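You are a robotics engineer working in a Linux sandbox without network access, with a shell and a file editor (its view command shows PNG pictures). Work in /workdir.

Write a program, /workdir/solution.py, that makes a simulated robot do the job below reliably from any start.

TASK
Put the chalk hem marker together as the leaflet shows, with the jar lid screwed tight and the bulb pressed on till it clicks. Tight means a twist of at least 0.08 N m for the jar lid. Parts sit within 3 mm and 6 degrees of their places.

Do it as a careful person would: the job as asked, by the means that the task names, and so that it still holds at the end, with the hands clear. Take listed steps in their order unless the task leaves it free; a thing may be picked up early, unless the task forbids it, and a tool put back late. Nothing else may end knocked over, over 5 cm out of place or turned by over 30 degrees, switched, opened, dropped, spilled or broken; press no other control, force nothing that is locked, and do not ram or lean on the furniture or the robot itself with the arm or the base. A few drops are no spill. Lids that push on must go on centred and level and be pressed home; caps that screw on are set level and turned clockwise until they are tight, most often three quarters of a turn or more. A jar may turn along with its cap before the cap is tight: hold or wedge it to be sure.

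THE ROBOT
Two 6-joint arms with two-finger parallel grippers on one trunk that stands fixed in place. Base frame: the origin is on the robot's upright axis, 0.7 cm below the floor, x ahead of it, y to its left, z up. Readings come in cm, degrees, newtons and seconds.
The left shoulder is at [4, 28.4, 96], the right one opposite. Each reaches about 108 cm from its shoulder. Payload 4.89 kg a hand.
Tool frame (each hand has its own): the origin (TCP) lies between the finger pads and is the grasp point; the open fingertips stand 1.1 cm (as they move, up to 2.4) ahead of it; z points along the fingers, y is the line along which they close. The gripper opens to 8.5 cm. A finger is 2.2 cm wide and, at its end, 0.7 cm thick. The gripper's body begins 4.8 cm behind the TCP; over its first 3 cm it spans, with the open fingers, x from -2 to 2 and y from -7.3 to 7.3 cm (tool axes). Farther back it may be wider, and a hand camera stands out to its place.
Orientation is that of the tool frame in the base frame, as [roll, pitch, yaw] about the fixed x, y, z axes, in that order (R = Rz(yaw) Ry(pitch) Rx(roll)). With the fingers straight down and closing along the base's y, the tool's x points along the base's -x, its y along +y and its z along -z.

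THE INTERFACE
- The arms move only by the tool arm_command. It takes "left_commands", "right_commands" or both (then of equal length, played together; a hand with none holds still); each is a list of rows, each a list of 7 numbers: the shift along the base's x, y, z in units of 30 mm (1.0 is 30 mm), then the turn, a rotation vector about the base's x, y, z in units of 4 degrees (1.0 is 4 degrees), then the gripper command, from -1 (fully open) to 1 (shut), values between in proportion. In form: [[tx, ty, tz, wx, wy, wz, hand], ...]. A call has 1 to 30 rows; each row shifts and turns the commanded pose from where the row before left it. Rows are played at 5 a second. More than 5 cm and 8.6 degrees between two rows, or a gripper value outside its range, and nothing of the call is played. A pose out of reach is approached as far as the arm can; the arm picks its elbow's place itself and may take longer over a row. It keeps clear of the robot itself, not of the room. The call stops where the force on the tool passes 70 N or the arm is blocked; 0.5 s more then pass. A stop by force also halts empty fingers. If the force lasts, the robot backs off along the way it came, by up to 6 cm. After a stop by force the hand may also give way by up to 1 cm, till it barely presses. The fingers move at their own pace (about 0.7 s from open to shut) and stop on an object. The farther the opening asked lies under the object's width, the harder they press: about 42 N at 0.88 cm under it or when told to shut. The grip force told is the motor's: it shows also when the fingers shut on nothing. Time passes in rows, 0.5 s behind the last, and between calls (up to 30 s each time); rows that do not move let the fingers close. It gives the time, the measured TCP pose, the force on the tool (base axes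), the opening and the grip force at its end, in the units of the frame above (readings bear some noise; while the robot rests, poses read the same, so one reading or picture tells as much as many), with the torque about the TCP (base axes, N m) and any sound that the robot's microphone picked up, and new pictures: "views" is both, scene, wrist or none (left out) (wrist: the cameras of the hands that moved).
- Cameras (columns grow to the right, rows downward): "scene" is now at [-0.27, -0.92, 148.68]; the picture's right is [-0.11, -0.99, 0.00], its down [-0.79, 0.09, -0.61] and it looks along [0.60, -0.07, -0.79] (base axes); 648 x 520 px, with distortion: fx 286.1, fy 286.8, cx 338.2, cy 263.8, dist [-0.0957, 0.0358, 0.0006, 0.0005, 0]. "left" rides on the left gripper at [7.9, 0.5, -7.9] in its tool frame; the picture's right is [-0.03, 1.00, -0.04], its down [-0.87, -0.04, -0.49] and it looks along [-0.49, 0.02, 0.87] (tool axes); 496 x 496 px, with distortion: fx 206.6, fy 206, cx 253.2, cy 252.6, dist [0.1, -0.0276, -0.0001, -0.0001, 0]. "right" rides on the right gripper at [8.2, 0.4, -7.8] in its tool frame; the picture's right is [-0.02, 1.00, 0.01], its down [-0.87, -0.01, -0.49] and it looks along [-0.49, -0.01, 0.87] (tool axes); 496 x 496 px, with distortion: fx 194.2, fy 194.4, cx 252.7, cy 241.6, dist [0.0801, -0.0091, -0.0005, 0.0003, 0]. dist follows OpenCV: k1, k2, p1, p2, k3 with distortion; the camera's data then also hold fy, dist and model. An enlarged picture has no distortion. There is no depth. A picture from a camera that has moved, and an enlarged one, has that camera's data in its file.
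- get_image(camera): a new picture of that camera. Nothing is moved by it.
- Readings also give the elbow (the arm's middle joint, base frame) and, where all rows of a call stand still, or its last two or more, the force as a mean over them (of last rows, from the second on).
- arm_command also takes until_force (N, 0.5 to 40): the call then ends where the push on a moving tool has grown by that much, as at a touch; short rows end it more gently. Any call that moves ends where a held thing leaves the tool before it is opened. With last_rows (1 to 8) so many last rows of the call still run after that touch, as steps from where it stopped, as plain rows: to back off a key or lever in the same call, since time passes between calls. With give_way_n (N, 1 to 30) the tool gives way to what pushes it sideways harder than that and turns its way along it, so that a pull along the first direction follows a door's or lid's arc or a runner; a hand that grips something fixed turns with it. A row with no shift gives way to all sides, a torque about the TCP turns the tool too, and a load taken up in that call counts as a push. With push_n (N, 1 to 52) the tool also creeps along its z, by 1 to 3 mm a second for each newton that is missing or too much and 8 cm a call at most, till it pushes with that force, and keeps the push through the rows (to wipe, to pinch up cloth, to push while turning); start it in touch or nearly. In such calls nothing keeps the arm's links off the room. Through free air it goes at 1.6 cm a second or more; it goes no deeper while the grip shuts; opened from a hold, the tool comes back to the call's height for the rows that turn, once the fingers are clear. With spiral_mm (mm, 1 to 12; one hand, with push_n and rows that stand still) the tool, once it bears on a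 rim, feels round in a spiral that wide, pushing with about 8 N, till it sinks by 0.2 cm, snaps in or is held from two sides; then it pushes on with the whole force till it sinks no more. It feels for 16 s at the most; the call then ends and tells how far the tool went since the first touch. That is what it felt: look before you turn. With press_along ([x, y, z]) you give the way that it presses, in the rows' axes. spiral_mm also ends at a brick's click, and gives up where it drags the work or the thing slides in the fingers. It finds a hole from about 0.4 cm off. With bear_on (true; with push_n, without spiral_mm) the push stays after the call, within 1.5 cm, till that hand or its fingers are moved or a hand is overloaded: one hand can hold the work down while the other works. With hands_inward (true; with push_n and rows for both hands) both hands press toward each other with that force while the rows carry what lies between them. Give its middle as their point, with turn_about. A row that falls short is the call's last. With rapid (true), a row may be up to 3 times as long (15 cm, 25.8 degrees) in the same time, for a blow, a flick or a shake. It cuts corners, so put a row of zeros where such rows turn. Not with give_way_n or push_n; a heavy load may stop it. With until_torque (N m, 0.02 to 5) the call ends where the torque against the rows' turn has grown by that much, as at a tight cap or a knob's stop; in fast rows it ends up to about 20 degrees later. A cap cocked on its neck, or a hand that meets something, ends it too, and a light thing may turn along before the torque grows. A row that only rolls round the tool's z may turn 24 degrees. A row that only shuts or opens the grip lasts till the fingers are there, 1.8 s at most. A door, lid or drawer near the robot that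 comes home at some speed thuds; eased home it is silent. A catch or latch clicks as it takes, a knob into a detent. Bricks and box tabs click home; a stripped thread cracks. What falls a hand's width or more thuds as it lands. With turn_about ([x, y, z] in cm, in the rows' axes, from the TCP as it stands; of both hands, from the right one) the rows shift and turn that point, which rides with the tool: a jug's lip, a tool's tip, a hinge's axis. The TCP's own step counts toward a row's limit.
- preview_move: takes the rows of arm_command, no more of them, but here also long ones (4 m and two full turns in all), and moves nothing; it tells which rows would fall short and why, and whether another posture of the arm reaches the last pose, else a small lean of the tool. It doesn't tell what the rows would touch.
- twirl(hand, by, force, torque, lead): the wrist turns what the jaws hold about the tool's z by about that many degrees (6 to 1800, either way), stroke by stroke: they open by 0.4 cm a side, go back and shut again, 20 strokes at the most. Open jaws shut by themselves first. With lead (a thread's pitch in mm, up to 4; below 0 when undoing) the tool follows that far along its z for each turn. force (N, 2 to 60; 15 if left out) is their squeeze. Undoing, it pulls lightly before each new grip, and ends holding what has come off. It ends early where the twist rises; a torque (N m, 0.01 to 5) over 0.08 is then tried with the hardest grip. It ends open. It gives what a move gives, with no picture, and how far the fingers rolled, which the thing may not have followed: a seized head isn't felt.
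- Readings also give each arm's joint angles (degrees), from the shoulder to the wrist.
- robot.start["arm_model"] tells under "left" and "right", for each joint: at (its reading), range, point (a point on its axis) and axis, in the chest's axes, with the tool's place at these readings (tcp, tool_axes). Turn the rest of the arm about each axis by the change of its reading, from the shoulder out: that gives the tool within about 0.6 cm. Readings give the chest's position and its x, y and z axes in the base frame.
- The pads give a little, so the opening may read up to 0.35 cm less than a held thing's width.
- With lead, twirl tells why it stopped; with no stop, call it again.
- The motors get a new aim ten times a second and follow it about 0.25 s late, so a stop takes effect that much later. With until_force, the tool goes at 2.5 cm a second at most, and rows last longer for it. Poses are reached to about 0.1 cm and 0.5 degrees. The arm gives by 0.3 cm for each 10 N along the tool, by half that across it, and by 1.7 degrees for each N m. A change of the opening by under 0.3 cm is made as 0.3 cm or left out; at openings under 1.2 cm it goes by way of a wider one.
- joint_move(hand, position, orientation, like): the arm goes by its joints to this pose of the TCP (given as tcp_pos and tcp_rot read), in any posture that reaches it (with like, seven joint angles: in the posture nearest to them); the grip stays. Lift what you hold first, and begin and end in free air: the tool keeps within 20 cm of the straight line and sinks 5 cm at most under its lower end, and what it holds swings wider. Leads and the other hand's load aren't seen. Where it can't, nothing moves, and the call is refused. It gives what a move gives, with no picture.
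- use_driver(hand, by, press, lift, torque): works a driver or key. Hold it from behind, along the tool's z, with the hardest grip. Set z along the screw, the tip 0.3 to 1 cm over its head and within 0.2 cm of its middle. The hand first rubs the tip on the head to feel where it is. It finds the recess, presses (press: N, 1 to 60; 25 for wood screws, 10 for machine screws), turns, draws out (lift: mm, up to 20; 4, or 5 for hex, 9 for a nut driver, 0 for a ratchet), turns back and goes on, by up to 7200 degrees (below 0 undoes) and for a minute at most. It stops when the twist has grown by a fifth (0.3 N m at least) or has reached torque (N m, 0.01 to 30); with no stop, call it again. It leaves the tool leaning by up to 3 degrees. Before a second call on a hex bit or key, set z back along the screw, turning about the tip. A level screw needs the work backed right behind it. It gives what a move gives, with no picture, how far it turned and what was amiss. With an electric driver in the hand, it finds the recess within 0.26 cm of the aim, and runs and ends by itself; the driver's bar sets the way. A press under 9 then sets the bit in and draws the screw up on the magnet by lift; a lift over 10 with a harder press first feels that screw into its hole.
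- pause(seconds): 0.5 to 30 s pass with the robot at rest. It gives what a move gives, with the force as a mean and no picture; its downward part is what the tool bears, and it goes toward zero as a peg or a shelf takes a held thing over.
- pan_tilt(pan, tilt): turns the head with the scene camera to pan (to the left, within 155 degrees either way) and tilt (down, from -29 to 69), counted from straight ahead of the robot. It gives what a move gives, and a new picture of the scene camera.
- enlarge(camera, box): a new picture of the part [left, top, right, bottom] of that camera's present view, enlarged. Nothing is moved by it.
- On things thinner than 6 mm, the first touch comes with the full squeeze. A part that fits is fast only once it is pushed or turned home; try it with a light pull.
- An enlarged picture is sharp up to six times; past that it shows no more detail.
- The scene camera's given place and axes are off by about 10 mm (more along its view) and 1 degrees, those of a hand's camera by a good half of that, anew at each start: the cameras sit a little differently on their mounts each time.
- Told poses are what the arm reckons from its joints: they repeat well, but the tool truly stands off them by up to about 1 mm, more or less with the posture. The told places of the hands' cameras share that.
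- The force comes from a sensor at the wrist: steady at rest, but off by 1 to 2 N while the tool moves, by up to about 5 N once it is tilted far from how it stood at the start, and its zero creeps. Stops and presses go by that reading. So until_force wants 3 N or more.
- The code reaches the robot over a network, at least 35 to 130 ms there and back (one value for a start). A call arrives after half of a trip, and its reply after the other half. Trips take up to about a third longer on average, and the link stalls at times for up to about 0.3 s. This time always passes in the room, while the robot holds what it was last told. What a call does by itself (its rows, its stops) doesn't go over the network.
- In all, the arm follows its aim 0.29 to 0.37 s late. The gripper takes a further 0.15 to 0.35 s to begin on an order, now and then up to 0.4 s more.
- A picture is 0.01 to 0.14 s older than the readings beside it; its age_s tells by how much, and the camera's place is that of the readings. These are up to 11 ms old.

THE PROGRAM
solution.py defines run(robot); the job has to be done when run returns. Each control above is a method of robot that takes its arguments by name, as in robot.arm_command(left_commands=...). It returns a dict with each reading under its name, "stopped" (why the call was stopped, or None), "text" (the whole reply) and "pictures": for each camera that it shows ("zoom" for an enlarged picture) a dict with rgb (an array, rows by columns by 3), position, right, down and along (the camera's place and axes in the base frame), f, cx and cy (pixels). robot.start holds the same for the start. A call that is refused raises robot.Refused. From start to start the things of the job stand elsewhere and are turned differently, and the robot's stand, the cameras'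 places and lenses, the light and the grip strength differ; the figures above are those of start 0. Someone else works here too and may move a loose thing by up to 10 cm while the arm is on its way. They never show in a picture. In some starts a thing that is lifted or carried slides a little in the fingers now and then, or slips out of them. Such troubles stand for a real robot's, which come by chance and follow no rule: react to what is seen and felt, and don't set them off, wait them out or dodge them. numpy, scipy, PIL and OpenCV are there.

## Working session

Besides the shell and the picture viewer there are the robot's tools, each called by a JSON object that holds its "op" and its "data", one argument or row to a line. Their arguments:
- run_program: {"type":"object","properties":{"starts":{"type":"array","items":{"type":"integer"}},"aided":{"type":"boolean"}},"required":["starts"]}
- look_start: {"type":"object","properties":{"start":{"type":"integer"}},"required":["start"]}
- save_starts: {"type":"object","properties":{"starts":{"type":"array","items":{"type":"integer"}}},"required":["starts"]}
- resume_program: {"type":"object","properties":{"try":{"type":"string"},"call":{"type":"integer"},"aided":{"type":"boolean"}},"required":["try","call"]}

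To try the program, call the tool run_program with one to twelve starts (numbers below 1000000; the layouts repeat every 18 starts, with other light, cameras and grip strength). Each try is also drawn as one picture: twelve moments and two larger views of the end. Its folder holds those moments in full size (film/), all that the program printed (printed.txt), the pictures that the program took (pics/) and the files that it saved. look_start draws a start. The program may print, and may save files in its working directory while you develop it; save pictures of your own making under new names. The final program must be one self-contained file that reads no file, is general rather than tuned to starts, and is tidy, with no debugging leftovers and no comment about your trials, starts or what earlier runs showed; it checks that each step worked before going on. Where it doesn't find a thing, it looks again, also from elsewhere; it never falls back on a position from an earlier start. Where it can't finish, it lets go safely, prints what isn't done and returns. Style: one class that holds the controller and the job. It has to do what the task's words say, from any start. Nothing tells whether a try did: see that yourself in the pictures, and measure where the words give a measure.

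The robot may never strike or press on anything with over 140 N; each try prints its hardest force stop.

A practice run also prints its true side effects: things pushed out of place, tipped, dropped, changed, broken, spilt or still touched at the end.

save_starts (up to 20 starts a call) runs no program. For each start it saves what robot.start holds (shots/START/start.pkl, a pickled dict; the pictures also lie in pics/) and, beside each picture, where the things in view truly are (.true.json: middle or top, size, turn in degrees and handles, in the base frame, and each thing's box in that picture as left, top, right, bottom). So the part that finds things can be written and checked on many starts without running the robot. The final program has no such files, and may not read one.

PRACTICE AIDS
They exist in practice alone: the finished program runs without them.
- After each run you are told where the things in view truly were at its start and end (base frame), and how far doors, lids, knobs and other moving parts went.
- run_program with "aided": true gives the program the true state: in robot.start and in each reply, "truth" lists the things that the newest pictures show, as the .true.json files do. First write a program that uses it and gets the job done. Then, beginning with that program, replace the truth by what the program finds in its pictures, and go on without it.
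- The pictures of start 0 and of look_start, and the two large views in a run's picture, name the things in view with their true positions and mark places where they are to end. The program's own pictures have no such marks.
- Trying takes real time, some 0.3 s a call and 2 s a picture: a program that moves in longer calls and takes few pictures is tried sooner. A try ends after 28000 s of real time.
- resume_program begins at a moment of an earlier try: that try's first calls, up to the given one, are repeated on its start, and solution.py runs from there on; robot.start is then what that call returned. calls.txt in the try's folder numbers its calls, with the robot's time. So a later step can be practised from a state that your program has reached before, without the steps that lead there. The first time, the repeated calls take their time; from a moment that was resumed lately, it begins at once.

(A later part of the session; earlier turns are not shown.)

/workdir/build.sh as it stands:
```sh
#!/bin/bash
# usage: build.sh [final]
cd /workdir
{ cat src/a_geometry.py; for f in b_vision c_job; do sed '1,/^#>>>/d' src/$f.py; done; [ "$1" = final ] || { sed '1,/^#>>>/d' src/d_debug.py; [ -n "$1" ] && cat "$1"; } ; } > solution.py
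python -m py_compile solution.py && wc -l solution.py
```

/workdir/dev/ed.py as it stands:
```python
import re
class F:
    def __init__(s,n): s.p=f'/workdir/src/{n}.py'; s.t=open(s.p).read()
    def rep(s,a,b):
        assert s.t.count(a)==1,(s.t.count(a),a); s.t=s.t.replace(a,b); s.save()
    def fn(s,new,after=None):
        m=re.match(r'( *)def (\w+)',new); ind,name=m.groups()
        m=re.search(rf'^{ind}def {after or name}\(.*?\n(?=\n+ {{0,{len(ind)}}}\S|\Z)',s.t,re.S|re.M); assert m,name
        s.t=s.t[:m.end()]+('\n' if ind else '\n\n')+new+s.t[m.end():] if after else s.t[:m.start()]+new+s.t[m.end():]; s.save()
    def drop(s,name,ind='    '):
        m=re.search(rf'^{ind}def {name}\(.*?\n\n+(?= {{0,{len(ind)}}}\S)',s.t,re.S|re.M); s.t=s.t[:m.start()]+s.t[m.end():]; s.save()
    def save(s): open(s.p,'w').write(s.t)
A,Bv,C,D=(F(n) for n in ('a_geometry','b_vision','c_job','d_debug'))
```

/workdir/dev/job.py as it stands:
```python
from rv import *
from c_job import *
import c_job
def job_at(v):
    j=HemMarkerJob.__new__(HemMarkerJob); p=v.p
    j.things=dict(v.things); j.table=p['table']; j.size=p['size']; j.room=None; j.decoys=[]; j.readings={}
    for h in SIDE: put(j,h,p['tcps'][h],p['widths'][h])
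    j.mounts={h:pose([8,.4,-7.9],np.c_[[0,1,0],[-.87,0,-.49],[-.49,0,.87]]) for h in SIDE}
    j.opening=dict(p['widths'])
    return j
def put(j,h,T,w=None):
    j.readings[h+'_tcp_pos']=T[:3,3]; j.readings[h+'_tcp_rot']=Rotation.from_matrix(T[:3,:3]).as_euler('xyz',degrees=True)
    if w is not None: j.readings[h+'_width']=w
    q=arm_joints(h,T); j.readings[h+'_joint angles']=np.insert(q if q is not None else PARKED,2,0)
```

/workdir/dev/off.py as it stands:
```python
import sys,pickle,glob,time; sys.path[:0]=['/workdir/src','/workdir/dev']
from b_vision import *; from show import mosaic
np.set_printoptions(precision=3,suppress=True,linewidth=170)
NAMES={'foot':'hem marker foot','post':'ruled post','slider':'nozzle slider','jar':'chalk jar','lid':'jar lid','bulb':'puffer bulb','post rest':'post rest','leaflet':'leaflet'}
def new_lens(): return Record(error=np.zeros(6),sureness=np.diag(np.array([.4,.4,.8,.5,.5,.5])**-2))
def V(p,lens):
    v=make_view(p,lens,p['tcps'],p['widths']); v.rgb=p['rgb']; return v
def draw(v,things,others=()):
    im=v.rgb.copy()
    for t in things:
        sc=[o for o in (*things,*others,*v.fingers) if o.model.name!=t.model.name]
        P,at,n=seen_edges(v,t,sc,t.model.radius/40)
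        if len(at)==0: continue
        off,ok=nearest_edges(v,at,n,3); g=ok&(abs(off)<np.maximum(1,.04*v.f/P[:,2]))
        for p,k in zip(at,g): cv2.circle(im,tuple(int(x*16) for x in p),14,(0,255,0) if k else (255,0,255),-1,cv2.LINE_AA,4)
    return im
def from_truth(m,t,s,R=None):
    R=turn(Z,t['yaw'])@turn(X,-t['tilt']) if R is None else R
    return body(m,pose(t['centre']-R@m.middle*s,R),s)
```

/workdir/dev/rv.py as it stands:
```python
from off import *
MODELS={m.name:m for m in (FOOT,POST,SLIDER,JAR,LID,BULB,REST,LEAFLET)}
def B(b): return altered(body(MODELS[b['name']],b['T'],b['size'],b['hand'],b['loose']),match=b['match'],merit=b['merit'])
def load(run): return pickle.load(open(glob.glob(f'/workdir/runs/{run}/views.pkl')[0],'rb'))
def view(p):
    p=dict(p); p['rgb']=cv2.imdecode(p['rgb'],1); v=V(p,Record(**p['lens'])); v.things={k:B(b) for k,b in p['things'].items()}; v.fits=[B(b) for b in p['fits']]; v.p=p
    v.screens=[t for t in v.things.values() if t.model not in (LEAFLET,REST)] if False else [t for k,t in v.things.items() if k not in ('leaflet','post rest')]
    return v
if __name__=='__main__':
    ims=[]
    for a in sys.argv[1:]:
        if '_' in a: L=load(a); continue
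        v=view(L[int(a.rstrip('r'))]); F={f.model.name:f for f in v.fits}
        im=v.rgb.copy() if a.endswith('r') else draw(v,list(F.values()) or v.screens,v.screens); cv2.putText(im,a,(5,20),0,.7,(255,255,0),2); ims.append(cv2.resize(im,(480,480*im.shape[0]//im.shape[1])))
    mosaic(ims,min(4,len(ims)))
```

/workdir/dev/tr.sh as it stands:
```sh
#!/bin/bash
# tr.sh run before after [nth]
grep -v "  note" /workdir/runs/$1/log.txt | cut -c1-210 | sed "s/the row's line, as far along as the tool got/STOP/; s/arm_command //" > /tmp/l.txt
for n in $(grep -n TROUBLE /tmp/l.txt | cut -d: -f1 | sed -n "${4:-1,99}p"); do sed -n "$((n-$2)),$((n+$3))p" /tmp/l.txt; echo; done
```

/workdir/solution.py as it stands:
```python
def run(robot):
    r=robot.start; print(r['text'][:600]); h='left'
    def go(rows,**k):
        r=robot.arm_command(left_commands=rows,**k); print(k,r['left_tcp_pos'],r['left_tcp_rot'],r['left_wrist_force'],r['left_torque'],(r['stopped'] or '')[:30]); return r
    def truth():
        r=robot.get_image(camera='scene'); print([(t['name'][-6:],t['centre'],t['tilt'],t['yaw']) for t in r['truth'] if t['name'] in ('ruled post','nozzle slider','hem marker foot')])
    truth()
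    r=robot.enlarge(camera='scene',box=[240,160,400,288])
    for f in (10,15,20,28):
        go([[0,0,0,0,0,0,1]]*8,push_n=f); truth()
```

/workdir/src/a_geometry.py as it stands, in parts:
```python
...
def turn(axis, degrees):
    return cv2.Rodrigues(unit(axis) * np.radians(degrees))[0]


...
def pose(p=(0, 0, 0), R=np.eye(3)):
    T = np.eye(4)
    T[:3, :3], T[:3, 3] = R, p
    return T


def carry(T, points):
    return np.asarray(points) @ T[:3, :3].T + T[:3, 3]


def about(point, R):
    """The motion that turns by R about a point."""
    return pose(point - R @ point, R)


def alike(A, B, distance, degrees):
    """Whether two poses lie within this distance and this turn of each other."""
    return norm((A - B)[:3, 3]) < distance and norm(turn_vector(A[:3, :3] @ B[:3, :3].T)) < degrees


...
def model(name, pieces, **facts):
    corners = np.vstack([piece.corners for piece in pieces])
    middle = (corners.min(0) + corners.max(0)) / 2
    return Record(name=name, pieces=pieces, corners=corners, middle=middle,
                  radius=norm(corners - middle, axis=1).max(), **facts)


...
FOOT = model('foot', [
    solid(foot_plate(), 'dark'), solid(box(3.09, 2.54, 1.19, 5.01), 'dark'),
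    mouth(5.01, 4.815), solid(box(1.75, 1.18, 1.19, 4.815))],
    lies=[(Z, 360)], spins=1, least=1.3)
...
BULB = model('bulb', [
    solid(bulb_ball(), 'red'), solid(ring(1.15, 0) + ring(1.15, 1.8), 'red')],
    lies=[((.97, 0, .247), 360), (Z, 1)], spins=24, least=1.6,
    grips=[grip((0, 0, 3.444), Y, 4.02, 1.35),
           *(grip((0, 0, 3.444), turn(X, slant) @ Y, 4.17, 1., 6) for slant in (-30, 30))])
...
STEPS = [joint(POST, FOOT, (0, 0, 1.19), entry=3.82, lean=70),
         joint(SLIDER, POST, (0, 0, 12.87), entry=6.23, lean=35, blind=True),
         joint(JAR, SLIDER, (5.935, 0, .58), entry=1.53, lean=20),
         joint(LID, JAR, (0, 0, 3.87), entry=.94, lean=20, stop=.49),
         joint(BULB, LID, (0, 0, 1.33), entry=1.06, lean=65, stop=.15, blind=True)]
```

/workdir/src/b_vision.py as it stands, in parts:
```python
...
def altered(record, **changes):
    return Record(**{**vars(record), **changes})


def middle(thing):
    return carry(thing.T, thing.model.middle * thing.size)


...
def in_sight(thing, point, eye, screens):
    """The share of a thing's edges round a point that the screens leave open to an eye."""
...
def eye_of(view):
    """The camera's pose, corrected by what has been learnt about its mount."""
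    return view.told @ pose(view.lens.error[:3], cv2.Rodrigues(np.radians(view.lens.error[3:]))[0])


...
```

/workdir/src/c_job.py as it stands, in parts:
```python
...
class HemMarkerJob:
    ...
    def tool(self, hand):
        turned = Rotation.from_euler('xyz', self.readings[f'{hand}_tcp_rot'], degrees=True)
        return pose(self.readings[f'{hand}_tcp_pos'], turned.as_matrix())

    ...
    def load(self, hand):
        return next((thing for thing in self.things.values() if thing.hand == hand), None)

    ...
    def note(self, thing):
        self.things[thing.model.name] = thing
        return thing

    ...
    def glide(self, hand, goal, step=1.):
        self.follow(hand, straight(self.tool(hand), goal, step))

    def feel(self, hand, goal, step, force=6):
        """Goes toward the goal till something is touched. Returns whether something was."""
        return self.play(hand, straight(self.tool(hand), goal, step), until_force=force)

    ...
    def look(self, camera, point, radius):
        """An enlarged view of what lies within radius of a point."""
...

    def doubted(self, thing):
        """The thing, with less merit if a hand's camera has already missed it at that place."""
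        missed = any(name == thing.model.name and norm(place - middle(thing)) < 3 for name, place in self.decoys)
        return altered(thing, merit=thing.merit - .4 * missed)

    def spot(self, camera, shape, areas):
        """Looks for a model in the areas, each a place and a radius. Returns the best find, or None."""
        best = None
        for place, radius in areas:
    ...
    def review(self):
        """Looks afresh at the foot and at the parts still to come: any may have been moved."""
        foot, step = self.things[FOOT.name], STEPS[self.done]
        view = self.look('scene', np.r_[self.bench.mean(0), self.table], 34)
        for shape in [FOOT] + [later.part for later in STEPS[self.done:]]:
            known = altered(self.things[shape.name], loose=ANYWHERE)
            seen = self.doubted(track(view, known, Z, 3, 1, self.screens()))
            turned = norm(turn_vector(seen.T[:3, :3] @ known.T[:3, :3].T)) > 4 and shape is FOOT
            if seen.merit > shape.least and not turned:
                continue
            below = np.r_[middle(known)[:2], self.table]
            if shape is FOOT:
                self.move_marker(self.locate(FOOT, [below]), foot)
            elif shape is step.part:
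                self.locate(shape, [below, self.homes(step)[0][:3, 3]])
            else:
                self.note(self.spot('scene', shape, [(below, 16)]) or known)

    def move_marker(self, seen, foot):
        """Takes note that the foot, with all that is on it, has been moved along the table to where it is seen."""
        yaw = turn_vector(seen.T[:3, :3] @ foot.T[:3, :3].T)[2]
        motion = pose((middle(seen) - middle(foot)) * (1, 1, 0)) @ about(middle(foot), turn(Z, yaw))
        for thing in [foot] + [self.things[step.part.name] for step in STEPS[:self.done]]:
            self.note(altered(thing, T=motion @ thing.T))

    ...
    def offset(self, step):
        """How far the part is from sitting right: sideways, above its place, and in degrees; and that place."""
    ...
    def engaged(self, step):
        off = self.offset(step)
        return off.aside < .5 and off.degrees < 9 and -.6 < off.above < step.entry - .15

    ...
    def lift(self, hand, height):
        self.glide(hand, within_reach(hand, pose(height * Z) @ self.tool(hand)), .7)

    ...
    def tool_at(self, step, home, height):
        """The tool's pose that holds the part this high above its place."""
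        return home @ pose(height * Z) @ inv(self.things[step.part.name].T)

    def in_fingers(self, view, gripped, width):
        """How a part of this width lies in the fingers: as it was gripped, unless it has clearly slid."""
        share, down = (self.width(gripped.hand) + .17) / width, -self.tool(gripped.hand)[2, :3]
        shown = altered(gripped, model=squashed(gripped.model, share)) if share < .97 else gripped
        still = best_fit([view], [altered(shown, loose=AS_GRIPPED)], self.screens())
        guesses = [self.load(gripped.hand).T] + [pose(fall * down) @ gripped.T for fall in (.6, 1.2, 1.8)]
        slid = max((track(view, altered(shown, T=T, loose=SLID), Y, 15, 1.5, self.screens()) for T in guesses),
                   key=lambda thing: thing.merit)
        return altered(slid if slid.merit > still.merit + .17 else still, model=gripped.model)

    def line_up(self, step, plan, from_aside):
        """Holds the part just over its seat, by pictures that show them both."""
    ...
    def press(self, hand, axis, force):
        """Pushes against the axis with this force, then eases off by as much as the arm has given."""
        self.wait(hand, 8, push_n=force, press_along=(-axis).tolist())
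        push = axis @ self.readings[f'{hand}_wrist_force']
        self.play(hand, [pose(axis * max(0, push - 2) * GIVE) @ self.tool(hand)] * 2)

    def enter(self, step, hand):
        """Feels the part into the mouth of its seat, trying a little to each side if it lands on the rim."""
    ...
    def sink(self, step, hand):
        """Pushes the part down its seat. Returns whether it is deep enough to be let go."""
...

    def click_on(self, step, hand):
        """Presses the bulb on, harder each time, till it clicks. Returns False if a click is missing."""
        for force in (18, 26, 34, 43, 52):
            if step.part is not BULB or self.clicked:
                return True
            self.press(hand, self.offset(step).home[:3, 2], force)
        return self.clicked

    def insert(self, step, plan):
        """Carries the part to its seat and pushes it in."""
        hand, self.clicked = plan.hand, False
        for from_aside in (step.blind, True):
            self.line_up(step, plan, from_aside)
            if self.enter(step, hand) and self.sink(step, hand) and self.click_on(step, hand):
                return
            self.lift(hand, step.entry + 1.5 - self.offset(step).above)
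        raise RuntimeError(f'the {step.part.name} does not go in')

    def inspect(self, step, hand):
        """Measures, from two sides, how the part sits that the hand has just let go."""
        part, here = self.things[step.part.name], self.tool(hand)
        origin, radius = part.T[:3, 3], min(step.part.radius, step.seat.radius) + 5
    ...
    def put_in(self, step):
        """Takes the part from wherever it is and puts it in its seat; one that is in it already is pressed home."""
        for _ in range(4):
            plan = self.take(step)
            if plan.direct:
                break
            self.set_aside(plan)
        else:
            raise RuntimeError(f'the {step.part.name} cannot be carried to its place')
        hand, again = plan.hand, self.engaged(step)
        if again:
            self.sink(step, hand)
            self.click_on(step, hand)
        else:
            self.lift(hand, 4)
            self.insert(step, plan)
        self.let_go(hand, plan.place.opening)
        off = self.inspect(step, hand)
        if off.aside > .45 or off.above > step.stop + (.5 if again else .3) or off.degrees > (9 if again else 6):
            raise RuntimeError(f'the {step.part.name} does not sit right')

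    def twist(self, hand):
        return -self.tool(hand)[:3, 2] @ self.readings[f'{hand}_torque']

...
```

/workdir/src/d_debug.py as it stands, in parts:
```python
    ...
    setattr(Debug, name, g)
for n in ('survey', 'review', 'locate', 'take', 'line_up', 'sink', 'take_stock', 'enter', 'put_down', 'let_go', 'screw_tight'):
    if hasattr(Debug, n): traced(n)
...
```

```bash
cd /workdir/dev && python - <<'E'
from ed import *
C.fn('''    def has_slid(self, plan):
        """Looks again at the part in the fingers. Returns whether it lies otherwise than before."""
        before = self.load(plan.hand)
        view = self.look(plan.hand, carry(self.tool(plan.hand), middle(before)), before.model.radius + 3)
        after = self.in_fingers(view, before, plan.grasp.width)
        if slid := after.match > .5 and not alike(before.T, after.T, .25, 2):
            self.note(after)
        return slid
''',after='in_fingers')
C.fn('''    def enter(self, step, plan):
        """Feels the part into the mouth of its seat, trying a little to each side if it lands on the rim."""
        hand, inside = plan.hand, max(step.stop + .25, step.entry - .5)
        home, across = self.offset(step).home, self.tool(hand)[:3, 1]
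        for forth, side in ((0, 0), (.2, 0), (-.2, 0), (0, .2), (0, -.2), (.4, 0), (-.4, 0)):
            aim = pose(forth * np.cross(Z, across) + side * across) @ home
            if forth or side:
                self.lift(hand, .6)
            self.glide(hand, self.tool_at(step, aim, min(self.offset(step).above, step.entry + 1)), .4)
            self.feel(hand, self.tool_at(step, aim, step.entry - .7), .12, 5)
            if self.offset(step).above > inside:
                self.press(hand, home[:3, 2], 8)
            if self.offset(step).above < inside or self.has_slid(plan):
                break
        return self.offset(step).above < inside
''')
C.fn('''    def push_in(self, step, hand):
        """Pushes the part down its seat till it goes no farther. Returns how far it is short of its stop."""
        axis = self.offset(step).home[:3, 2]
        for _ in range(6):
            before = self.offset(step).above - step.stop
            at_stop = pose(-before * axis) @ self.tool(hand)
            if before < 1 or not self.feel(hand, pose(.4 * axis) @ at_stop, .25, 7):
                self.feel(hand, pose(-.5 * axis) @ at_stop, .12, 5)
            self.press(hand, axis, 10)
            short = self.offset(step).above - step.stop
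            if short < .15 or short > before - .3:
                break
        return short
''',after='enter')
C.fn('''    def sink(self, step, plan):
        """Takes the part down to its stop. Where it binds, it is set square and then rocked to and fro."""
        hand = plan.hand
        for rock in (0, 2, -2, 4, -4, 0):
            if self.push_in(step, hand) < .3:
                break
            if not rock:
                self.has_slid(plan)
            held, off = self.tool(hand) @ self.load(hand).T, self.offset(step)
            square = turn(self.tool(hand)[:3, 1], rock) @ off.home[:3, :3] @ held[:3, :3].T
            self.glide(hand, about(carry(held, Z * (step.entry - off.above) / 2), square) @ self.tool(hand), .2)
        return -.9 < self.offset(step).above - step.stop < .3
''')
C.fn('''    def click_on(self, step, hand):
        """Presses the bulb on, harder each time, till it clicks. Returns whether it did."""
        for force in (18, 26, 34, 43, 52):
            if not self.clicked:
                self.press(hand, self.offset(step).home[:3, 2], force)
        return self.clicked

    def press_home(self, step, plan):
        return self.sink(step, plan) and (step.part is not BULB or self.click_on(step, plan.hand))
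''')
C.fn('''    def insert(self, step, plan):
        """Carries the part to its seat and pushes it in. Once in, it is not drawn out: the seat might come along."""
        self.clicked = False
        for from_aside in (step.blind, True, True):
            self.line_up(step, plan, from_aside)
            if self.enter(step, plan) and self.press_home(step, plan):
                return
            self.has_slid(plan)
            if self.engaged(step) or self.clicked:
                return
            self.lift(plan.hand, step.entry + 2 - self.offset(step).above)
        raise RuntimeError(f'the {step.part.name} does not go in')
''')
C.rep('''            self.sink(step, hand)
            self.click_on(step, hand)
''','''            self.press_home(step, plan)
''')
C.rep('''            raise RuntimeError(f'the {step.part.name} does not sit right')
''','''            raise RuntimeError(f'the {step.part.name} does not sit right')
        if step.part is BULB and not self.clicked and not again:
            raise RuntimeError('the bulb has not clicked')
''')
D.rep("'screw_tight'):","'screw_tight', 'has_slid', 'push_in', 'set_aside'):")
E
cd ..; ./build.sh; dev/tr.sh 017_start110 3 0;  dev/tr.sh 017_start116 3 0; dev/tr.sh 017_start125 8 0; grep -h "set_aside" runs/017*/log.txt | wc -l; grep "set_aside" runs/017*/log.txt; grep -h INSPECT runs/017*/log.txt | awk '{print $4,$7,$9,$11,$13,$14}' | sort | awk '{if($1!=p){printf "\n%s: ",$1;p=$1} printf "%s/%s/%.0f/%s%s  ",$2,$3,$4,$5,($6=="ASKEW"?"A":"")}'
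```

```text
1672 solution.py
 214.2 #97   track v43 slider merit 2.07 match 0.92 [ 71.54 -12.56  74.44] up [-0.  0.  1.] err [0.04 0.04 0.04] tilt 0.1/0 yaw 4.0/4.0
 214.2 #97   plan left direct cost 1.11 0.32 2.29 tcp [0.   0.   2.94] x [-1.  0.  0.] lean 0 0 open 3.75 0.2s
 219.3 #99     {'until_force': 6}   [ 67.17 -12.8   76.03] F [0.0, 0.0, -0.1] M [0.01, 0.0, 0.02] w 3.72   
 224.4 #102 TROUBLE the fingers did not close on the slider as they should 3.79 5.64

 268.8 #119     {'until_force': 6}   [ 69.47 -18.01  75.95] F [0.0, -0.2, -0.1] M [0.02, -0.03, 0.01] w 3.79   
 274.0 #122 line_up slider   cpu 88
 285.7 #124     {} l; the commanded pose is now the measured one ['heard: thud'] [ 58.34  20.79 103.  ] F [0.1, -0.9, -0.1] M [0.12, 0.0, 0.02] w 0.00 above 13.02 aside 8.12  
 285.7 #124 TROUBLE the slider slipped out of the fingers 0.00 5.64

 181.1 #82     {'until_force': 6}   [57.58  3.38 77.24] F [1.3, 0.3, 1.3] M [-0.06, 0.17, 0.02] w 3.81   
 185.8 #85 line_up slider   cpu 61
 190.0 #86     {} l; the commanded pose is now the measured one ['heard: thud'] [57.3   3.55 87.29] F [1.1, 0.3, 0.8] M [-0.06, 0.15, 0.0] w 0.00 above -4.12 aside 15.43  
 190.0 #86 TROUBLE the slider slipped out of the fingers 0.00 3.35

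 142.9 #61   track v28 lid merit 1.72 match 0.83 [75.55 -2.47 75.47] up [0.01 0.03 1.  ] err [ 0.25 -0.27 -0.13] tilt 1.7/0 yaw -10.7/0.0
 142.9 #61   track v28 bulb merit 2.21 match 0.92 [ 77.06 -15.61  75.95] up [0.97 0.   0.26] err [ 0.26 -0.41 -0.35] tilt 75.0/76 yaw 42.0/44.0
 142.9 #61 take jar cpu 51
 142.9 #61   plan left RELAY cost 4.74 3.34 1.40 tcp [-0.78  0.    4.13] x [-0.87  0.   -0.5 ] lean 31 30 open 4.79 0.9s
 154.1 #64   track v31 jar merit 1.36 match 0.82 [68.72 12.91 77.04] up [ 0.02 -0.01  1.  ] err [-10.48  -2.99   0.24] tilt 1.4/0 yaw 19.5/-159.0
 154.1 #64   identify v31 jar merit 1.36 match 0.91 [68.44 12.97 76.58] up [-0. -0. -1.] err [-10.76  -2.93  -0.22] tilt 179.8/0 yaw -162.9/-159.0
 154.1 #64   plan left RELAY cost 2.01 2.45 1.06 tcp [-0.78  0.    4.13] x [-0.87  0.   -0.5 ] lean 36 30 open 4.79 0.9s
 162.0 #67   track v32 jar merit 1.01 match 0.53 [68.9  13.58 77.02] up [ 0.11 -0.01  0.99] err [-10.3   -2.32   0.22] tilt 6.3/0 yaw 30.5/-159.0
 162.0 #67 TROUBLE the jar is not where it was 4.80 8.50

0

bulb: 0.03/-0.07/0/0.84  0.03/-0.09/0/0.71  0.04/-0.07/0/0.87  0.05/-0.06/0/0.74  0.06/-0.08/0/0.64  0.07/-0.01/0/0.82  0.13/-0.02/0/0.86  
jar: 0.02/-0.22/0/0.87  0.03/-0.23/0/0.87  0.04/-0.21/0/0.81  0.04/-0.24/0/0.83  0.05/-0.20/0/0.85  0.05/-0.23/0/0.90  0.07/-0.19/0/0.86  
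lid: 0.01/-0.01/0/0.74  0.01/0.63/0/0.77  0.01/0.63/0/0.80  0.02/-0.06/0/0.82  0.02/0.62/0/0.75  0.02/0.62/0/0.81  0.03/-0.05/0/0.85  0.04/-0.02/0/0.83  0.04/-0.07/0/0.88  0.04/0.47/0/0.79  0.04/0.50/0/0.83  0.05/-0.05/0/0.80  0.06/-0.05/0/0.85  0.06/0.41/0/0.87  
post: 0.01/0.04/0/0.92  0.02/-0.09/0/0.88  0.03/-0.05/0/0.82  0.04/-0.05/0/0.91  0.04/-0.06/1/0.83  0.17/0.01/0/0.82  0.26/-0.05/0/0.86  0.30/-0.03/0/0.97  
slider: 0.01/0.06/1/0.80  0.03/0.03/1/0.82  0.03/0.09/2/0.93  0.04/0.04/1/0.91  0.04/0.05/2/0.77  0.06/0.03/1/0.79  0.08/0.15/1/0.68  
```

```bash
cd /workdir && grep -A12 "locate jar" runs/017_start125/log.txt | grep "jar" | cut -c1-170 | head -20; python dev/rv.py 017_start125 15r 16 17 31
```

```text
  49.8 #24 locate jar cpu 29
  49.8 #26   identify v16 jar merit 1.96 match 0.79 [79.84 16.   76.43] up [ 0.02 -0.    1.  ] err [ 0.64  0.1  -0.37] tilt 1.0/0 yaw 20.6/-159.0
  49.8 #26   note jar  [79.35 15.92 76.85] match 0.79 size 0.992 err [0.15 0.02 0.05] tilt 1.0/0 yaw 20.6/-159.0
 259.5 #109 locate jar  cpu 77
 259.5 #111   identify v48 jar merit 1.38 match 0.96 [67.98 13.15 76.7 ] up [ 0.01  0.   -1.  ] err [-11.22  -2.75  -0.1 ] tilt 179.7/0 yaw -162.9/-159.0
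 259.5 #115   identify v52 jar merit 1.39 match 0.96 [67.98 13.15 76.7 ] up [ 0.  0. -1.] err [-11.22  -2.75  -0.1 ] tilt 179.7/0 yaw -162.9/-159.0
 259.5 #117   identify v54 jar merit 1.42 match 0.88 [68.73 13.35 76.85] up [ 0.04 -0.01  1.  ] err [-10.47  -2.55   0.05] tilt 2.2/0 yaw 16.8/-159.0
 259.5 #119   identify v56 jar merit 1.39 match 0.96 [67.98 13.15 76.7 ] up [ 0.  0. -1.] err [-11.22  -2.75  -0.1 ] tilt 179.7/0 yaw -162.9/-159.0
 271.6 #122   identify v58 jar merit 0.89 match 0.29 [16.64 29.7  77.48] up [-0.    0.22  0.98] err [-62.56  13.8    0.68] tilt 12.6/0 yaw 107.5/-159.0
 275.1 #124   identify v59 jar merit 1.38 match 0.85 [68.56 13.39 76.85] up [ 0.03 -0.01  1.  ] err [-10.64  -2.51   0.05] tilt 2.0/0 yaw 18.0/-159.0
 283.6 #128   identify v61 jar merit 2.06 match 0.90 [79.19 15.93 76.9 ] up [ 0. -0.  1.] err [-0.01  0.03  0.1 ] tilt 0.2/0 yaw 21.4/-159.0
 283.6 #128   note jar  [79.22 15.93 76.84] match 0.90 size 0.992 err [0.02 0.03 0.04] tilt 0.2/0 yaw 21.4/-159.0
 283.6 #128 take jar cpu 94
```

View /tmp/a.png

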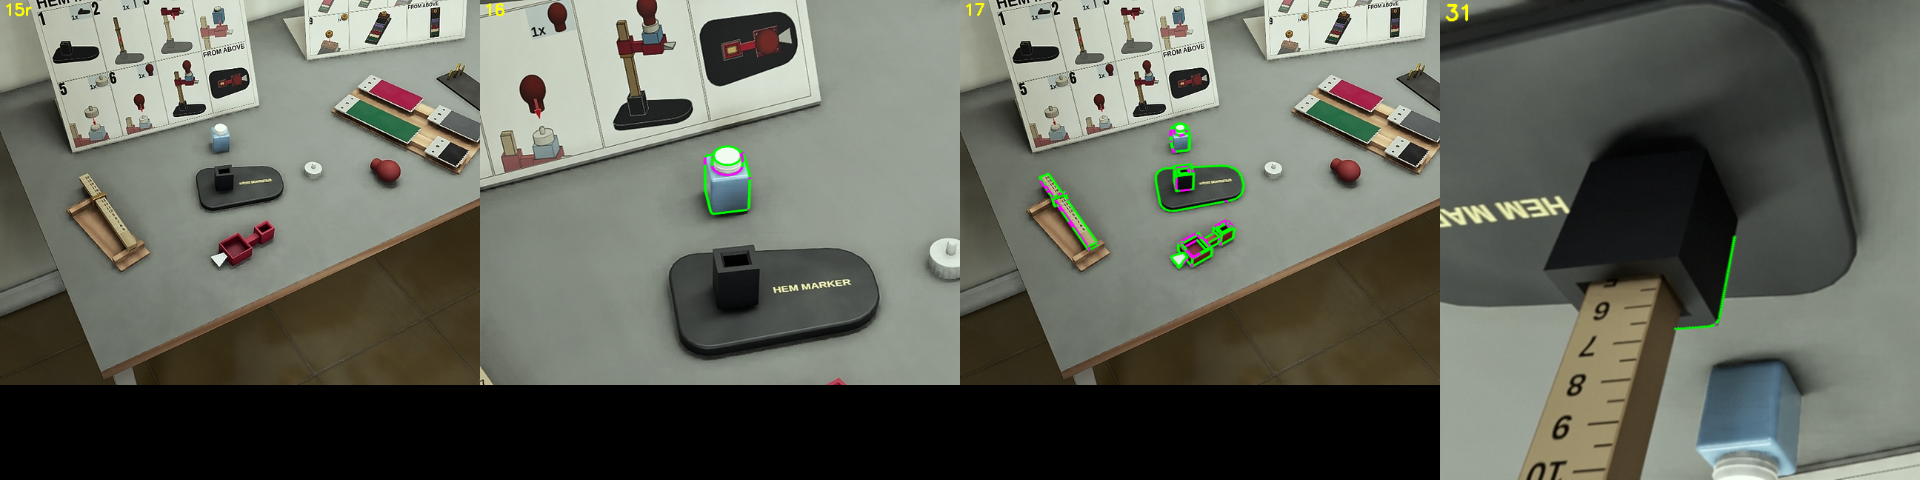

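```bash
cd /workdir/dev && python - <<'E'
from ed import *
C.fn('''    def marker(self):
        """The foot and the parts that are on it by now."""
        return [self.things[shape.name] for shape in [FOOT] + [step.part for step in STEPS[:self.done]]]
''',after='screens')
C.fn('''    def doubted(self, thing):
        """The thing, with less merit for each time that a hand has missed it there, and if it is inside the marker."""
        doubts = sum(name == thing.model.name and norm(place - middle(thing)) < 3 for name, place in self.decoys)
        if thing.model is not FOOT:
            others = [part for part in self.marker() if part.model is not thing.model]
            doubts += gap(np.r_[middle(thing), 0][None], others) < -.5
        return altered(thing, merit=thing.merit - .4 * doubts)
''')
C.rep('''            if seen.merit > shape.least and not turned:
''','''            masked = shape is not FOOT and 1 - in_sight(known, middle(known), eye_of(view)[:3, 3], self.marker())
            if seen.merit > shape.least - 1.5 * masked and not turned:
''')
C.rep("for thing in [foot] + [self.things[step.part.name] for step in STEPS[:self.done]]:","for thing in self.marker():")
E
python - <<'E'
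from job import *
L=load('017_start125')
for k,p in enumerate(L):
    if p['cam']=='scene' and len(p['fits'])>2:
        v=view(p); n=6-len(v.fits); M=[v.things[x] for x in ['foot','post','slider','jar','lid'][:n+1]]
        print(k,[(f.model.name,round(f.merit,2),round(1-in_sight(v.things[f.model.name],middle(v.things[f.model.name]),eye_of(v)[:3,3],[m for m in M if m.model is not f.model]),2)) for f in v.fits].__repr__().replace('np.float64',''))
E
cd ..; ./build.sh
```

```text
28 [('foot', (1.94), (0.14)), ('slider', (1.97), (0.0)), ('jar', (1.08), (0.56)), ('lid', (1.72), (0.01)), ('bulb', (2.21), (0.01))]
35 [('foot', (1.94), (0.14)), ('slider', (1.97), (0.0)), ('jar', (1.47), (0.55)), ('lid', (1.73), (0.01)), ('bulb', (2.22), (0.01))]
46 [('foot', (1.92), (0.14)), ('jar', (1.46), (0.54)), ('lid', (1.74), (0.01)), ('bulb', (2.22), (0.01))]
67 [('foot', (1.93), (0.13)), ('lid', (1.86), (0.01)), ('bulb', (2.25), (0.01))]
1680 solution.py
```

{"op": "run_program", "data": {
  "starts": [117,127,128,129,130,131,133,135,136,137],
  "aided": true
}}

```text
start 117: the program ran to its end; ended at 206 s after 91 calls; force stops 0; side effects: none; picture: runs/019_start117/film.png
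truly, at the start (base frame, cm): hem marker foot middle [68.4, 2.4, 76.2], turned 114.0 degrees; ruled post middle [54.0, 10.2, 74.6], turned -58.0 degrees; nozzle slider middle [99.6, -8.7, 75.0], turned 82.0 degrees; chalk jar middle [64.2, -14.8, 76.1], turned -93.0 degrees; jar lid middle [80.8, 5.7, 74.9], turned -2.0 degrees; puffer bulb middle [85.9, -17.6, 75.5], turned -93.0 degrees; black crepe swatch middle [85.9, -37.4, 75.3], turned -40.0 degrees; post rest middle [54.8, 16.8, 74.5], turned -66.0 degrees; green satin swatch middle [94.9, -26.5, 75.3], turned -40.0 degrees; card rest middle [95.1, -32.8, 74.4], turned -40.0 degrees; grey wool swatch middle [93.6, -41.3, 75.3], turned -40.0 degrees; leaflet middle [93.0, 23.1, 86.2], turned -66.0 degrees; red satin swatch middle [102.6, -30.4, 75.3], turned -40.0 degrees
truly, at the end (base frame, cm): hem marker foot middle [68.4, 2.4, 76.2], turned 114.0 degrees; ruled post middle [53.9, 11.0, 74.6], turned -60.0 degrees; nozzle slider middle [56.7, -0.5, 75.0], turned 90.0 degrees; chalk jar middle [64.2, -14.8, 76.1], turned -93.0 degrees; jar lid middle [80.8, 5.7, 74.9], turned -2.0 degrees; puffer bulb middle [85.9, -17.6, 75.5], turned -93.0 degrees
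Trouble: the post slipped out of the fingers.
Trouble: no hand can take the post where it lies.
Trouble: no hand can take the post where it lies.
Trouble: no hand can take the post where it lies.
Trouble: no hand can take the post where it lies.
Not done: post, slider, jar, lid, bulb
t 190.7 views 47 calls 91 cpu 85

start 127: the program ran to its end; ended at 503 s after 203 calls; force stops 0; side effects: none; picture: runs/019_start127/film.png
truly, at the start (base frame, cm): hem marker foot middle [54.8, 19.6, 76.4], turned -157.0 degrees; ruled post middle [40.5, 32.8, 76.0], turned -56.0 degrees; nozzle slider middle [69.2, 10.5, 75.2], turned 171.0 degrees; chalk jar middle [62.1, 2.9, 76.3], turned -100.0 degrees; jar lid middle [77.7, 0.4, 75.0], turned -146.0 degrees; puffer bulb middle [39.3, 13.2, 75.7], turned 19.0 degrees; post rest middle [43.0, 31.9, 74.6], turned -46.0 degrees; leaflet middle [78.1, 38.1, 87.5], turned -43.0 degrees; black crepe swatch middle [76.1, -13.9, 75.5], turned -69.0 degrees; grey wool swatch middle [80.8, -21.1, 75.5], turned -69.0 degrees; card rest middle [86.3, -14.6, 74.6], turned -69.0 degrees; green satin swatch middle [89.2, -9.0, 75.5], turned -69.0 degrees
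truly, at the end (base frame, cm): hem marker foot middle [54.8, 19.6, 76.4], turned -157.0 degrees; ruled post middle [57.6, 20.8, 84.8], turned -157.0 degrees; nozzle slider middle [53.5, 19.1, 89.4], turned -157.0 degrees; chalk jar middle [51.9, 18.4, 90.8], turned -67.0 degrees; jar lid middle [51.8, 18.4, 93.5], turned -99.0 degrees; puffer bulb middle [51.7, 18.3, 96.6], turned -56.0 degrees
The post is on the foot.
The slider is on the post.
The jar is on the slider.
The lid is tight at 0.15 N m.
The lid is on the jar.
The bulb is on the lid.
t 502.8 views 60 calls 203 cpu 100

start 128: the program ran to its end; ended at 578 s after 241 calls; force stops 0; side effects: none; picture: runs/019_start128/film.png
truly, at the start (base frame, cm): hem marker foot middle [58.4, 11.3, 75.5], turned -147.0 degrees; ruled post middle [44.8, 25.9, 75.2], turned -50.0 degrees; nozzle slider middle [71.5, -12.6, 74.4], turned 4.0 degrees; chalk jar middle [52.8, 1.6, 75.4], turned 174.0 degrees; jar lid middle [72.6, 0.9, 74.2], turned -107.0 degrees; puffer bulb middle [82.5, -2.5, 74.9], turned -170.0 degrees; leaflet middle [79.3, 28.7, 85.9], turned -51.0 degrees; post rest middle [45.0, 22.9, 73.8], turned -43.0 degrees; black crepe swatch middle [78.5, -28.8, 74.7], turned -56.0 degrees; green satin swatch middle [90.2, -20.8, 74.7], turned -56.0 degrees; grey wool swatch middle [84.8, -34.7, 74.7], turned -56.0 degrees; card rest middle [88.7, -27.0, 73.8], turned -56.0 degrees
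truly, at the end (base frame, cm): hem marker foot middle [58.4, 11.3, 75.5], turned -147.0 degrees; ruled post middle [60.9, 13.0, 83.7], turned -147.0 degrees; nozzle slider middle [57.3, 10.6, 88.3], turned -147.0 degrees; chalk jar middle [55.9, 9.7, 89.6], turned 123.0 degrees; jar lid middle [55.8, 9.6, 92.3], turned -170.0 degrees; puffer bulb middle [55.7, 9.6, 95.3], turned -82.0 degrees
The post is on the foot.
The slider is on the post.
The jar is on the slider.
The lid is tight at 0.14 N m.
The lid is on the jar.
The bulb is on the lid.
t 578.3 views 64 calls 241 cpu 104

start 129: the program ran to its end; ended at 510 s after 202 calls; force stops 0; side effects: none; picture: runs/019_start129/film.png
truly, at the start (base frame, cm): hem marker foot middle [67.5, -15.6, 75.7], turned -174.0 degrees; ruled post middle [62.3, -4.7, 75.5], turned -67.0 degrees; nozzle slider middle [57.1, -45.7, 74.6], turned -92.0 degrees; chalk jar middle [76.3, -37.5, 75.6], turned 105.0 degrees; jar lid middle [51.8, -14.4, 74.4], turned -179.0 degrees; puffer bulb middle [64.4, -28.9, 75.0], turned 89.0 degrees; post rest middle [65.4, -4.9, 74.1], turned -72.0 degrees; black crepe swatch middle [60.9, -68.0, 75.0], turned -57.0 degrees; green satin swatch middle [73.4, -59.9, 75.0], turned -57.0 degrees; card rest middle [71.6, -66.4, 74.0], turned -57.0 degrees; grey wool swatch middle [67.4, -74.5, 75.0], turned -57.0 degrees; red satin swatch middle [79.9, -66.3, 75.0], turned -57.0 degrees
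truly, at the end (base frame, cm): hem marker foot middle [67.5, -15.6, 75.7], turned -174.0 degrees; ruled post middle [70.5, -15.2, 83.9], turned -174.0 degrees; nozzle slider middle [66.2, -15.6, 88.4], turned -174.0 degrees; chalk jar middle [64.5, -15.7, 89.7], turned 95.0 degrees; jar lid middle [64.4, -15.7, 92.3], turned 75.0 degrees; puffer bulb middle [64.3, -15.7, 95.3], turned 131.0 degrees
The post is on the foot.
The slider is on the post.
The jar is on the slider.
The lid is tight at 0.14 N m.
The lid is on the jar.
The bulb is on the lid.
t 510.3 views 61 calls 202 cpu 100

start 130: the program ran to its end; ended at 642 s after 284 calls; force stops 0; side effects: none; picture: runs/019_start130/film.png
truly, at the start (base frame, cm): hem marker foot middle [62.6, -35.8, 75.7], turned 9.0 degrees; ruled post middle [62.8, -20.8, 75.4], turned -61.0 degrees; nozzle slider middle [42.7, -69.6, 74.5], turned -69.0 degrees; chalk jar middle [48.8, -45.7, 75.6], turned 61.0 degrees; jar lid middle [60.1, -66.6, 74.4], turned 174.0 degrees; puffer bulb middle [59.6, -60.2, 75.0], turned -124.0 degrees; post rest middle [63.5, -21.9, 74.0], turned -65.0 degrees; green satin swatch middle [57.9, -81.0, 74.9], turned -82.0 degrees; black crepe swatch middle [43.6, -83.1, 74.9], turned -82.0 degrees; card rest middle [53.8, -86.0, 73.9], turned -82.0 degrees; red satin swatch middle [61.1, -89.3, 74.9], turned -82.0 degrees; grey wool swatch middle [46.8, -91.5, 74.9], turned -82.0 degrees; leaflet middle [85.0, -44.5, 87.0], turned -90.0 degrees
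truly, at the end (base frame, cm): hem marker foot middle [62.6, -35.8, 75.7], turned 9.0 degrees; ruled post middle [59.6, -36.2, 83.9], turned -171.0 degrees; nozzle slider middle [63.9, -35.6, 88.5], turned 9.0 degrees; chalk jar middle [65.6, -35.3, 89.9], turned 99.0 degrees; jar lid middle [65.6, -35.3, 92.6], turned 47.0 degrees; puffer bulb middle [65.8, -35.3, 95.6], turned -150.0 degrees
The post is on the foot.
The slider is on the post.
Trouble: the jar slipped out of the fingers.
The jar is on the slider.
The lid is tight at 0.18 N m.
The lid is on the jar.
Trouble: the bulb could not be lined up with the lid.
The bulb is on the lid.
t 642.1 views 86 calls 284 cpu 115

start 131: the program ran to its end; ended at 128 s after 56 calls; force stops 0; side effects: none; picture: runs/019_start131/film.png
truly, at the start (base frame, cm): hem marker foot middle [64.5, -34.6, 77.1], turned -88.0 degrees; ruled post middle [53.8, -20.8, 75.9], turned -80.0 degrees; nozzle slider middle [50.6, -55.8, 75.9], turned 63.0 degrees; chalk jar middle [57.2, -68.8, 77.0], turned -95.0 degrees; jar lid middle [51.1, -40.0, 75.8], turned -54.0 degrees; puffer bulb middle [48.0, -67.7, 76.4], turned 73.0 degrees; post rest middle [56.2, -21.7, 75.3], turned -53.0 degrees; black crepe swatch middle [46.0, -83.9, 76.3], turned -85.0 degrees
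truly, at the end (base frame, cm): hem marker foot middle [68.9, -42.7, 77.1], turned -88.0 degrees; ruled post middle [53.8, -20.8, 75.9], turned -80.0 degrees; nozzle slider middle [50.6, -55.8, 75.9], turned 63.0 degrees; chalk jar middle [57.2, -68.8, 77.0], turned -95.0 degrees; jar lid middle [51.1, -40.0, 75.8], turned -54.0 degrees; puffer bulb middle [48.0, -67.7, 76.4], turned 73.0 degrees
Trouble: no hand can take the post where it lies.
Trouble: no hand can take the post where it lies.
Trouble: no hand can take the post where it lies.
Trouble: no hand can take the post where it lies.
Trouble: no hand can take the post where it lies.
Not done: post, slider, jar, lid, bulb
t 98.1 views 41 calls 56 cpu 72

start 133: the program ran to its end; ended at 496 s after 201 calls; force stops 0; side effects: none; picture: runs/019_start133/film.png
truly, at the start (base frame, cm): hem marker foot middle [68.6, -42.3, 76.5], turned -161.0 degrees; ruled post middle [65.3, -18.6, 76.3], turned -73.0 degrees; nozzle slider middle [59.1, -31.7, 75.4], turned 10.0 degrees; chalk jar middle [68.0, -31.7, 76.5], turned -2.0 degrees; jar lid middle [49.9, -67.8, 75.3], turned 113.0 degrees; puffer bulb middle [62.4, -60.2, 75.9], turned -18.0 degrees; post rest middle [65.3, -18.6, 74.9], turned -73.0 degrees; black crepe swatch middle [50.8, -79.4, 75.9], turned -87.0 degrees; green satin swatch middle [65.7, -78.6, 75.9], turned -87.0 degrees
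truly, at the end (base frame, cm): hem marker foot middle [68.6, -42.3, 76.5], turned -161.0 degrees; ruled post middle [71.3, -41.3, 84.6], turned -161.0 degrees; nozzle slider middle [67.3, -42.7, 89.1], turned -161.0 degrees; chalk jar middle [65.8, -43.2, 90.4], turned -71.0 degrees; jar lid middle [65.7, -43.2, 93.0], turned -92.0 degrees; puffer bulb middle [65.6, -43.3, 96.0], turned 71.0 degrees
The post is on the foot.
The slider is on the post.
The jar is on the slider.
The lid is tight at 0.14 N m.
The lid is on the jar.
The bulb is on the lid.
t 495.7 views 61 calls 201 cpu 93

start 135: the program ran to its end; ended at 201 s after 88 calls; force stops 0; side effects: none; picture: runs/019_start135/film.png
truly, at the start (base frame, cm): hem marker foot middle [68.4, 2.4, 76.2], turned 114.0 degrees; ruled post middle [54.0, 10.2, 74.6], turned -58.0 degrees; nozzle slider middle [99.6, -8.7, 75.0], turned 82.0 degrees; chalk jar middle [64.2, -14.8, 76.1], turned -93.0 degrees; jar lid middle [80.8, 5.7, 74.9], turned -2.0 degrees; puffer bulb middle [85.9, -17.6, 75.5], turned -93.0 degrees; post rest middle [54.8, 16.8, 74.5], turned -66.0 degrees; black crepe swatch middle [85.9, -37.4, 75.3], turned -40.0 degrees
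truly, at the end (base frame, cm): hem marker foot middle [68.4, 2.4, 76.2], turned 114.0 degrees; ruled post middle [54.0, 10.2, 74.6], turned -58.0 degrees; nozzle slider middle [58.7, -1.9, 75.0], turned 111.0 degrees; chalk jar middle [64.2, -14.8, 76.1], turned -93.0 degrees; jar lid middle [80.8, 5.7, 74.9], turned -2.0 degrees; puffer bulb middle [85.9, -17.6, 75.5], turned -93.0 degrees
Trouble: the slider slipped out of the fingers.
Trouble: no hand can take the post where it lies.
Trouble: no hand can take the post where it lies.
Trouble: no hand can take the post where it lies.
Trouble: no hand can take the post where it lies.
Not done: post, slider, jar, lid, bulb
t 185.9 views 52 calls 88 cpu 89

start 136: the program ran to its end; ended at 798 s after 344 calls; force stops 0; side effects: none; picture: runs/019_start136/film.png
truly, at the start (base frame, cm): hem marker foot middle [55.7, 3.2, 77.0], turned -56.0 degrees; ruled post middle [51.4, 19.3, 76.9], turned 116.0 degrees; nozzle slider middle [63.7, -14.4, 75.9], turned -88.0 degrees; chalk jar middle [83.0, -5.0, 77.0], turned -111.0 degrees; jar lid middle [74.4, 2.1, 75.8], turned 140.0 degrees; puffer bulb middle [77.9, -20.0, 76.4], turned -141.0 degrees; leaflet middle [90.3, 22.3, 88.9], turned -50.0 degrees; black crepe swatch middle [84.4, -28.4, 76.3], turned -62.0 degrees; post rest middle [51.8, 22.3, 75.5], turned -51.0 degrees; grey wool swatch middle [89.9, -35.0, 76.3], turned -62.0 degrees; card rest middle [94.6, -27.8, 75.4], turned -62.0 degrees; green satin swatch middle [96.8, -21.9, 76.3], turned -62.0 degrees
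truly, at the end (base frame, cm): hem marker foot middle [55.7, 3.2, 77.0], turned -56.0 degrees; ruled post middle [54.1, 5.7, 85.1], turned 124.0 degrees; nozzle slider middle [56.5, 2.1, 89.6], turned -56.0 degrees; chalk jar middle [57.4, 0.7, 90.9], turned -56.0 degrees; jar lid middle [57.5, 0.7, 93.5], turned 104.0 degrees; puffer bulb middle [57.6, 0.6, 96.4], turned 158.0 degrees
The post is on the foot.
The slider is on the post.
The jar is on the slider.
Trouble: the lid slipped out of the fingers.
Trouble: the fingers did not close on the lid as they should.
Trouble: the lid slipped out of the fingers.
The lid is tight at 0.15 N m.
The lid is on the jar.
The bulb is on the lid.
t 798.2 views 105 calls 344 cpu 167

start 137: the program ran to its end; ended at 595 s after 255 calls; force stops 0; side effects: none; picture: runs/019_start137/film.png
truly, at the start (base frame, cm): hem marker foot middle [68.6, 8.4, 77.3], turned 167.0 degrees; ruled post middle [44.0, 18.4, 76.4], turned -52.0 degrees; nozzle slider middle [73.8, -15.0, 76.1], turned 110.0 degrees; chalk jar middle [64.8, -2.2, 77.2], turned -55.0 degrees; jar lid middle [89.6, -8.3, 76.0], turned -107.0 degrees; puffer bulb middle [83.0, -11.9, 76.6], turned 6.0 degrees; post rest middle [48.6, 15.1, 75.6], turned -15.0 degrees; leaflet middle [89.0, 29.6, 87.5], turned -37.0 degrees
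truly, at the end (base frame, cm): hem marker foot middle [68.6, 8.3, 77.3], turned 166.0 degrees; ruled post middle [71.7, 7.5, 85.8], turned -14.0 degrees; nozzle slider middle [67.3, 8.6, 90.6], turned 166.0 degrees; chalk jar middle [65.6, 9.0, 92.0], turned -104.0 degrees; jar lid middle [65.5, 9.0, 94.7], turned 62.0 degrees; puffer bulb middle [65.4, 8.9, 97.9], turned -68.0 degrees
The post is on the foot.
Trouble: the slider slipped out of the fingers.
The slider is on the post.
The jar is on the slider.
The lid is tight at 0.17 N m.
The lid is on the jar.
The bulb is on the lid.
t 595.3 views 71 calls 255 cpu 115
```

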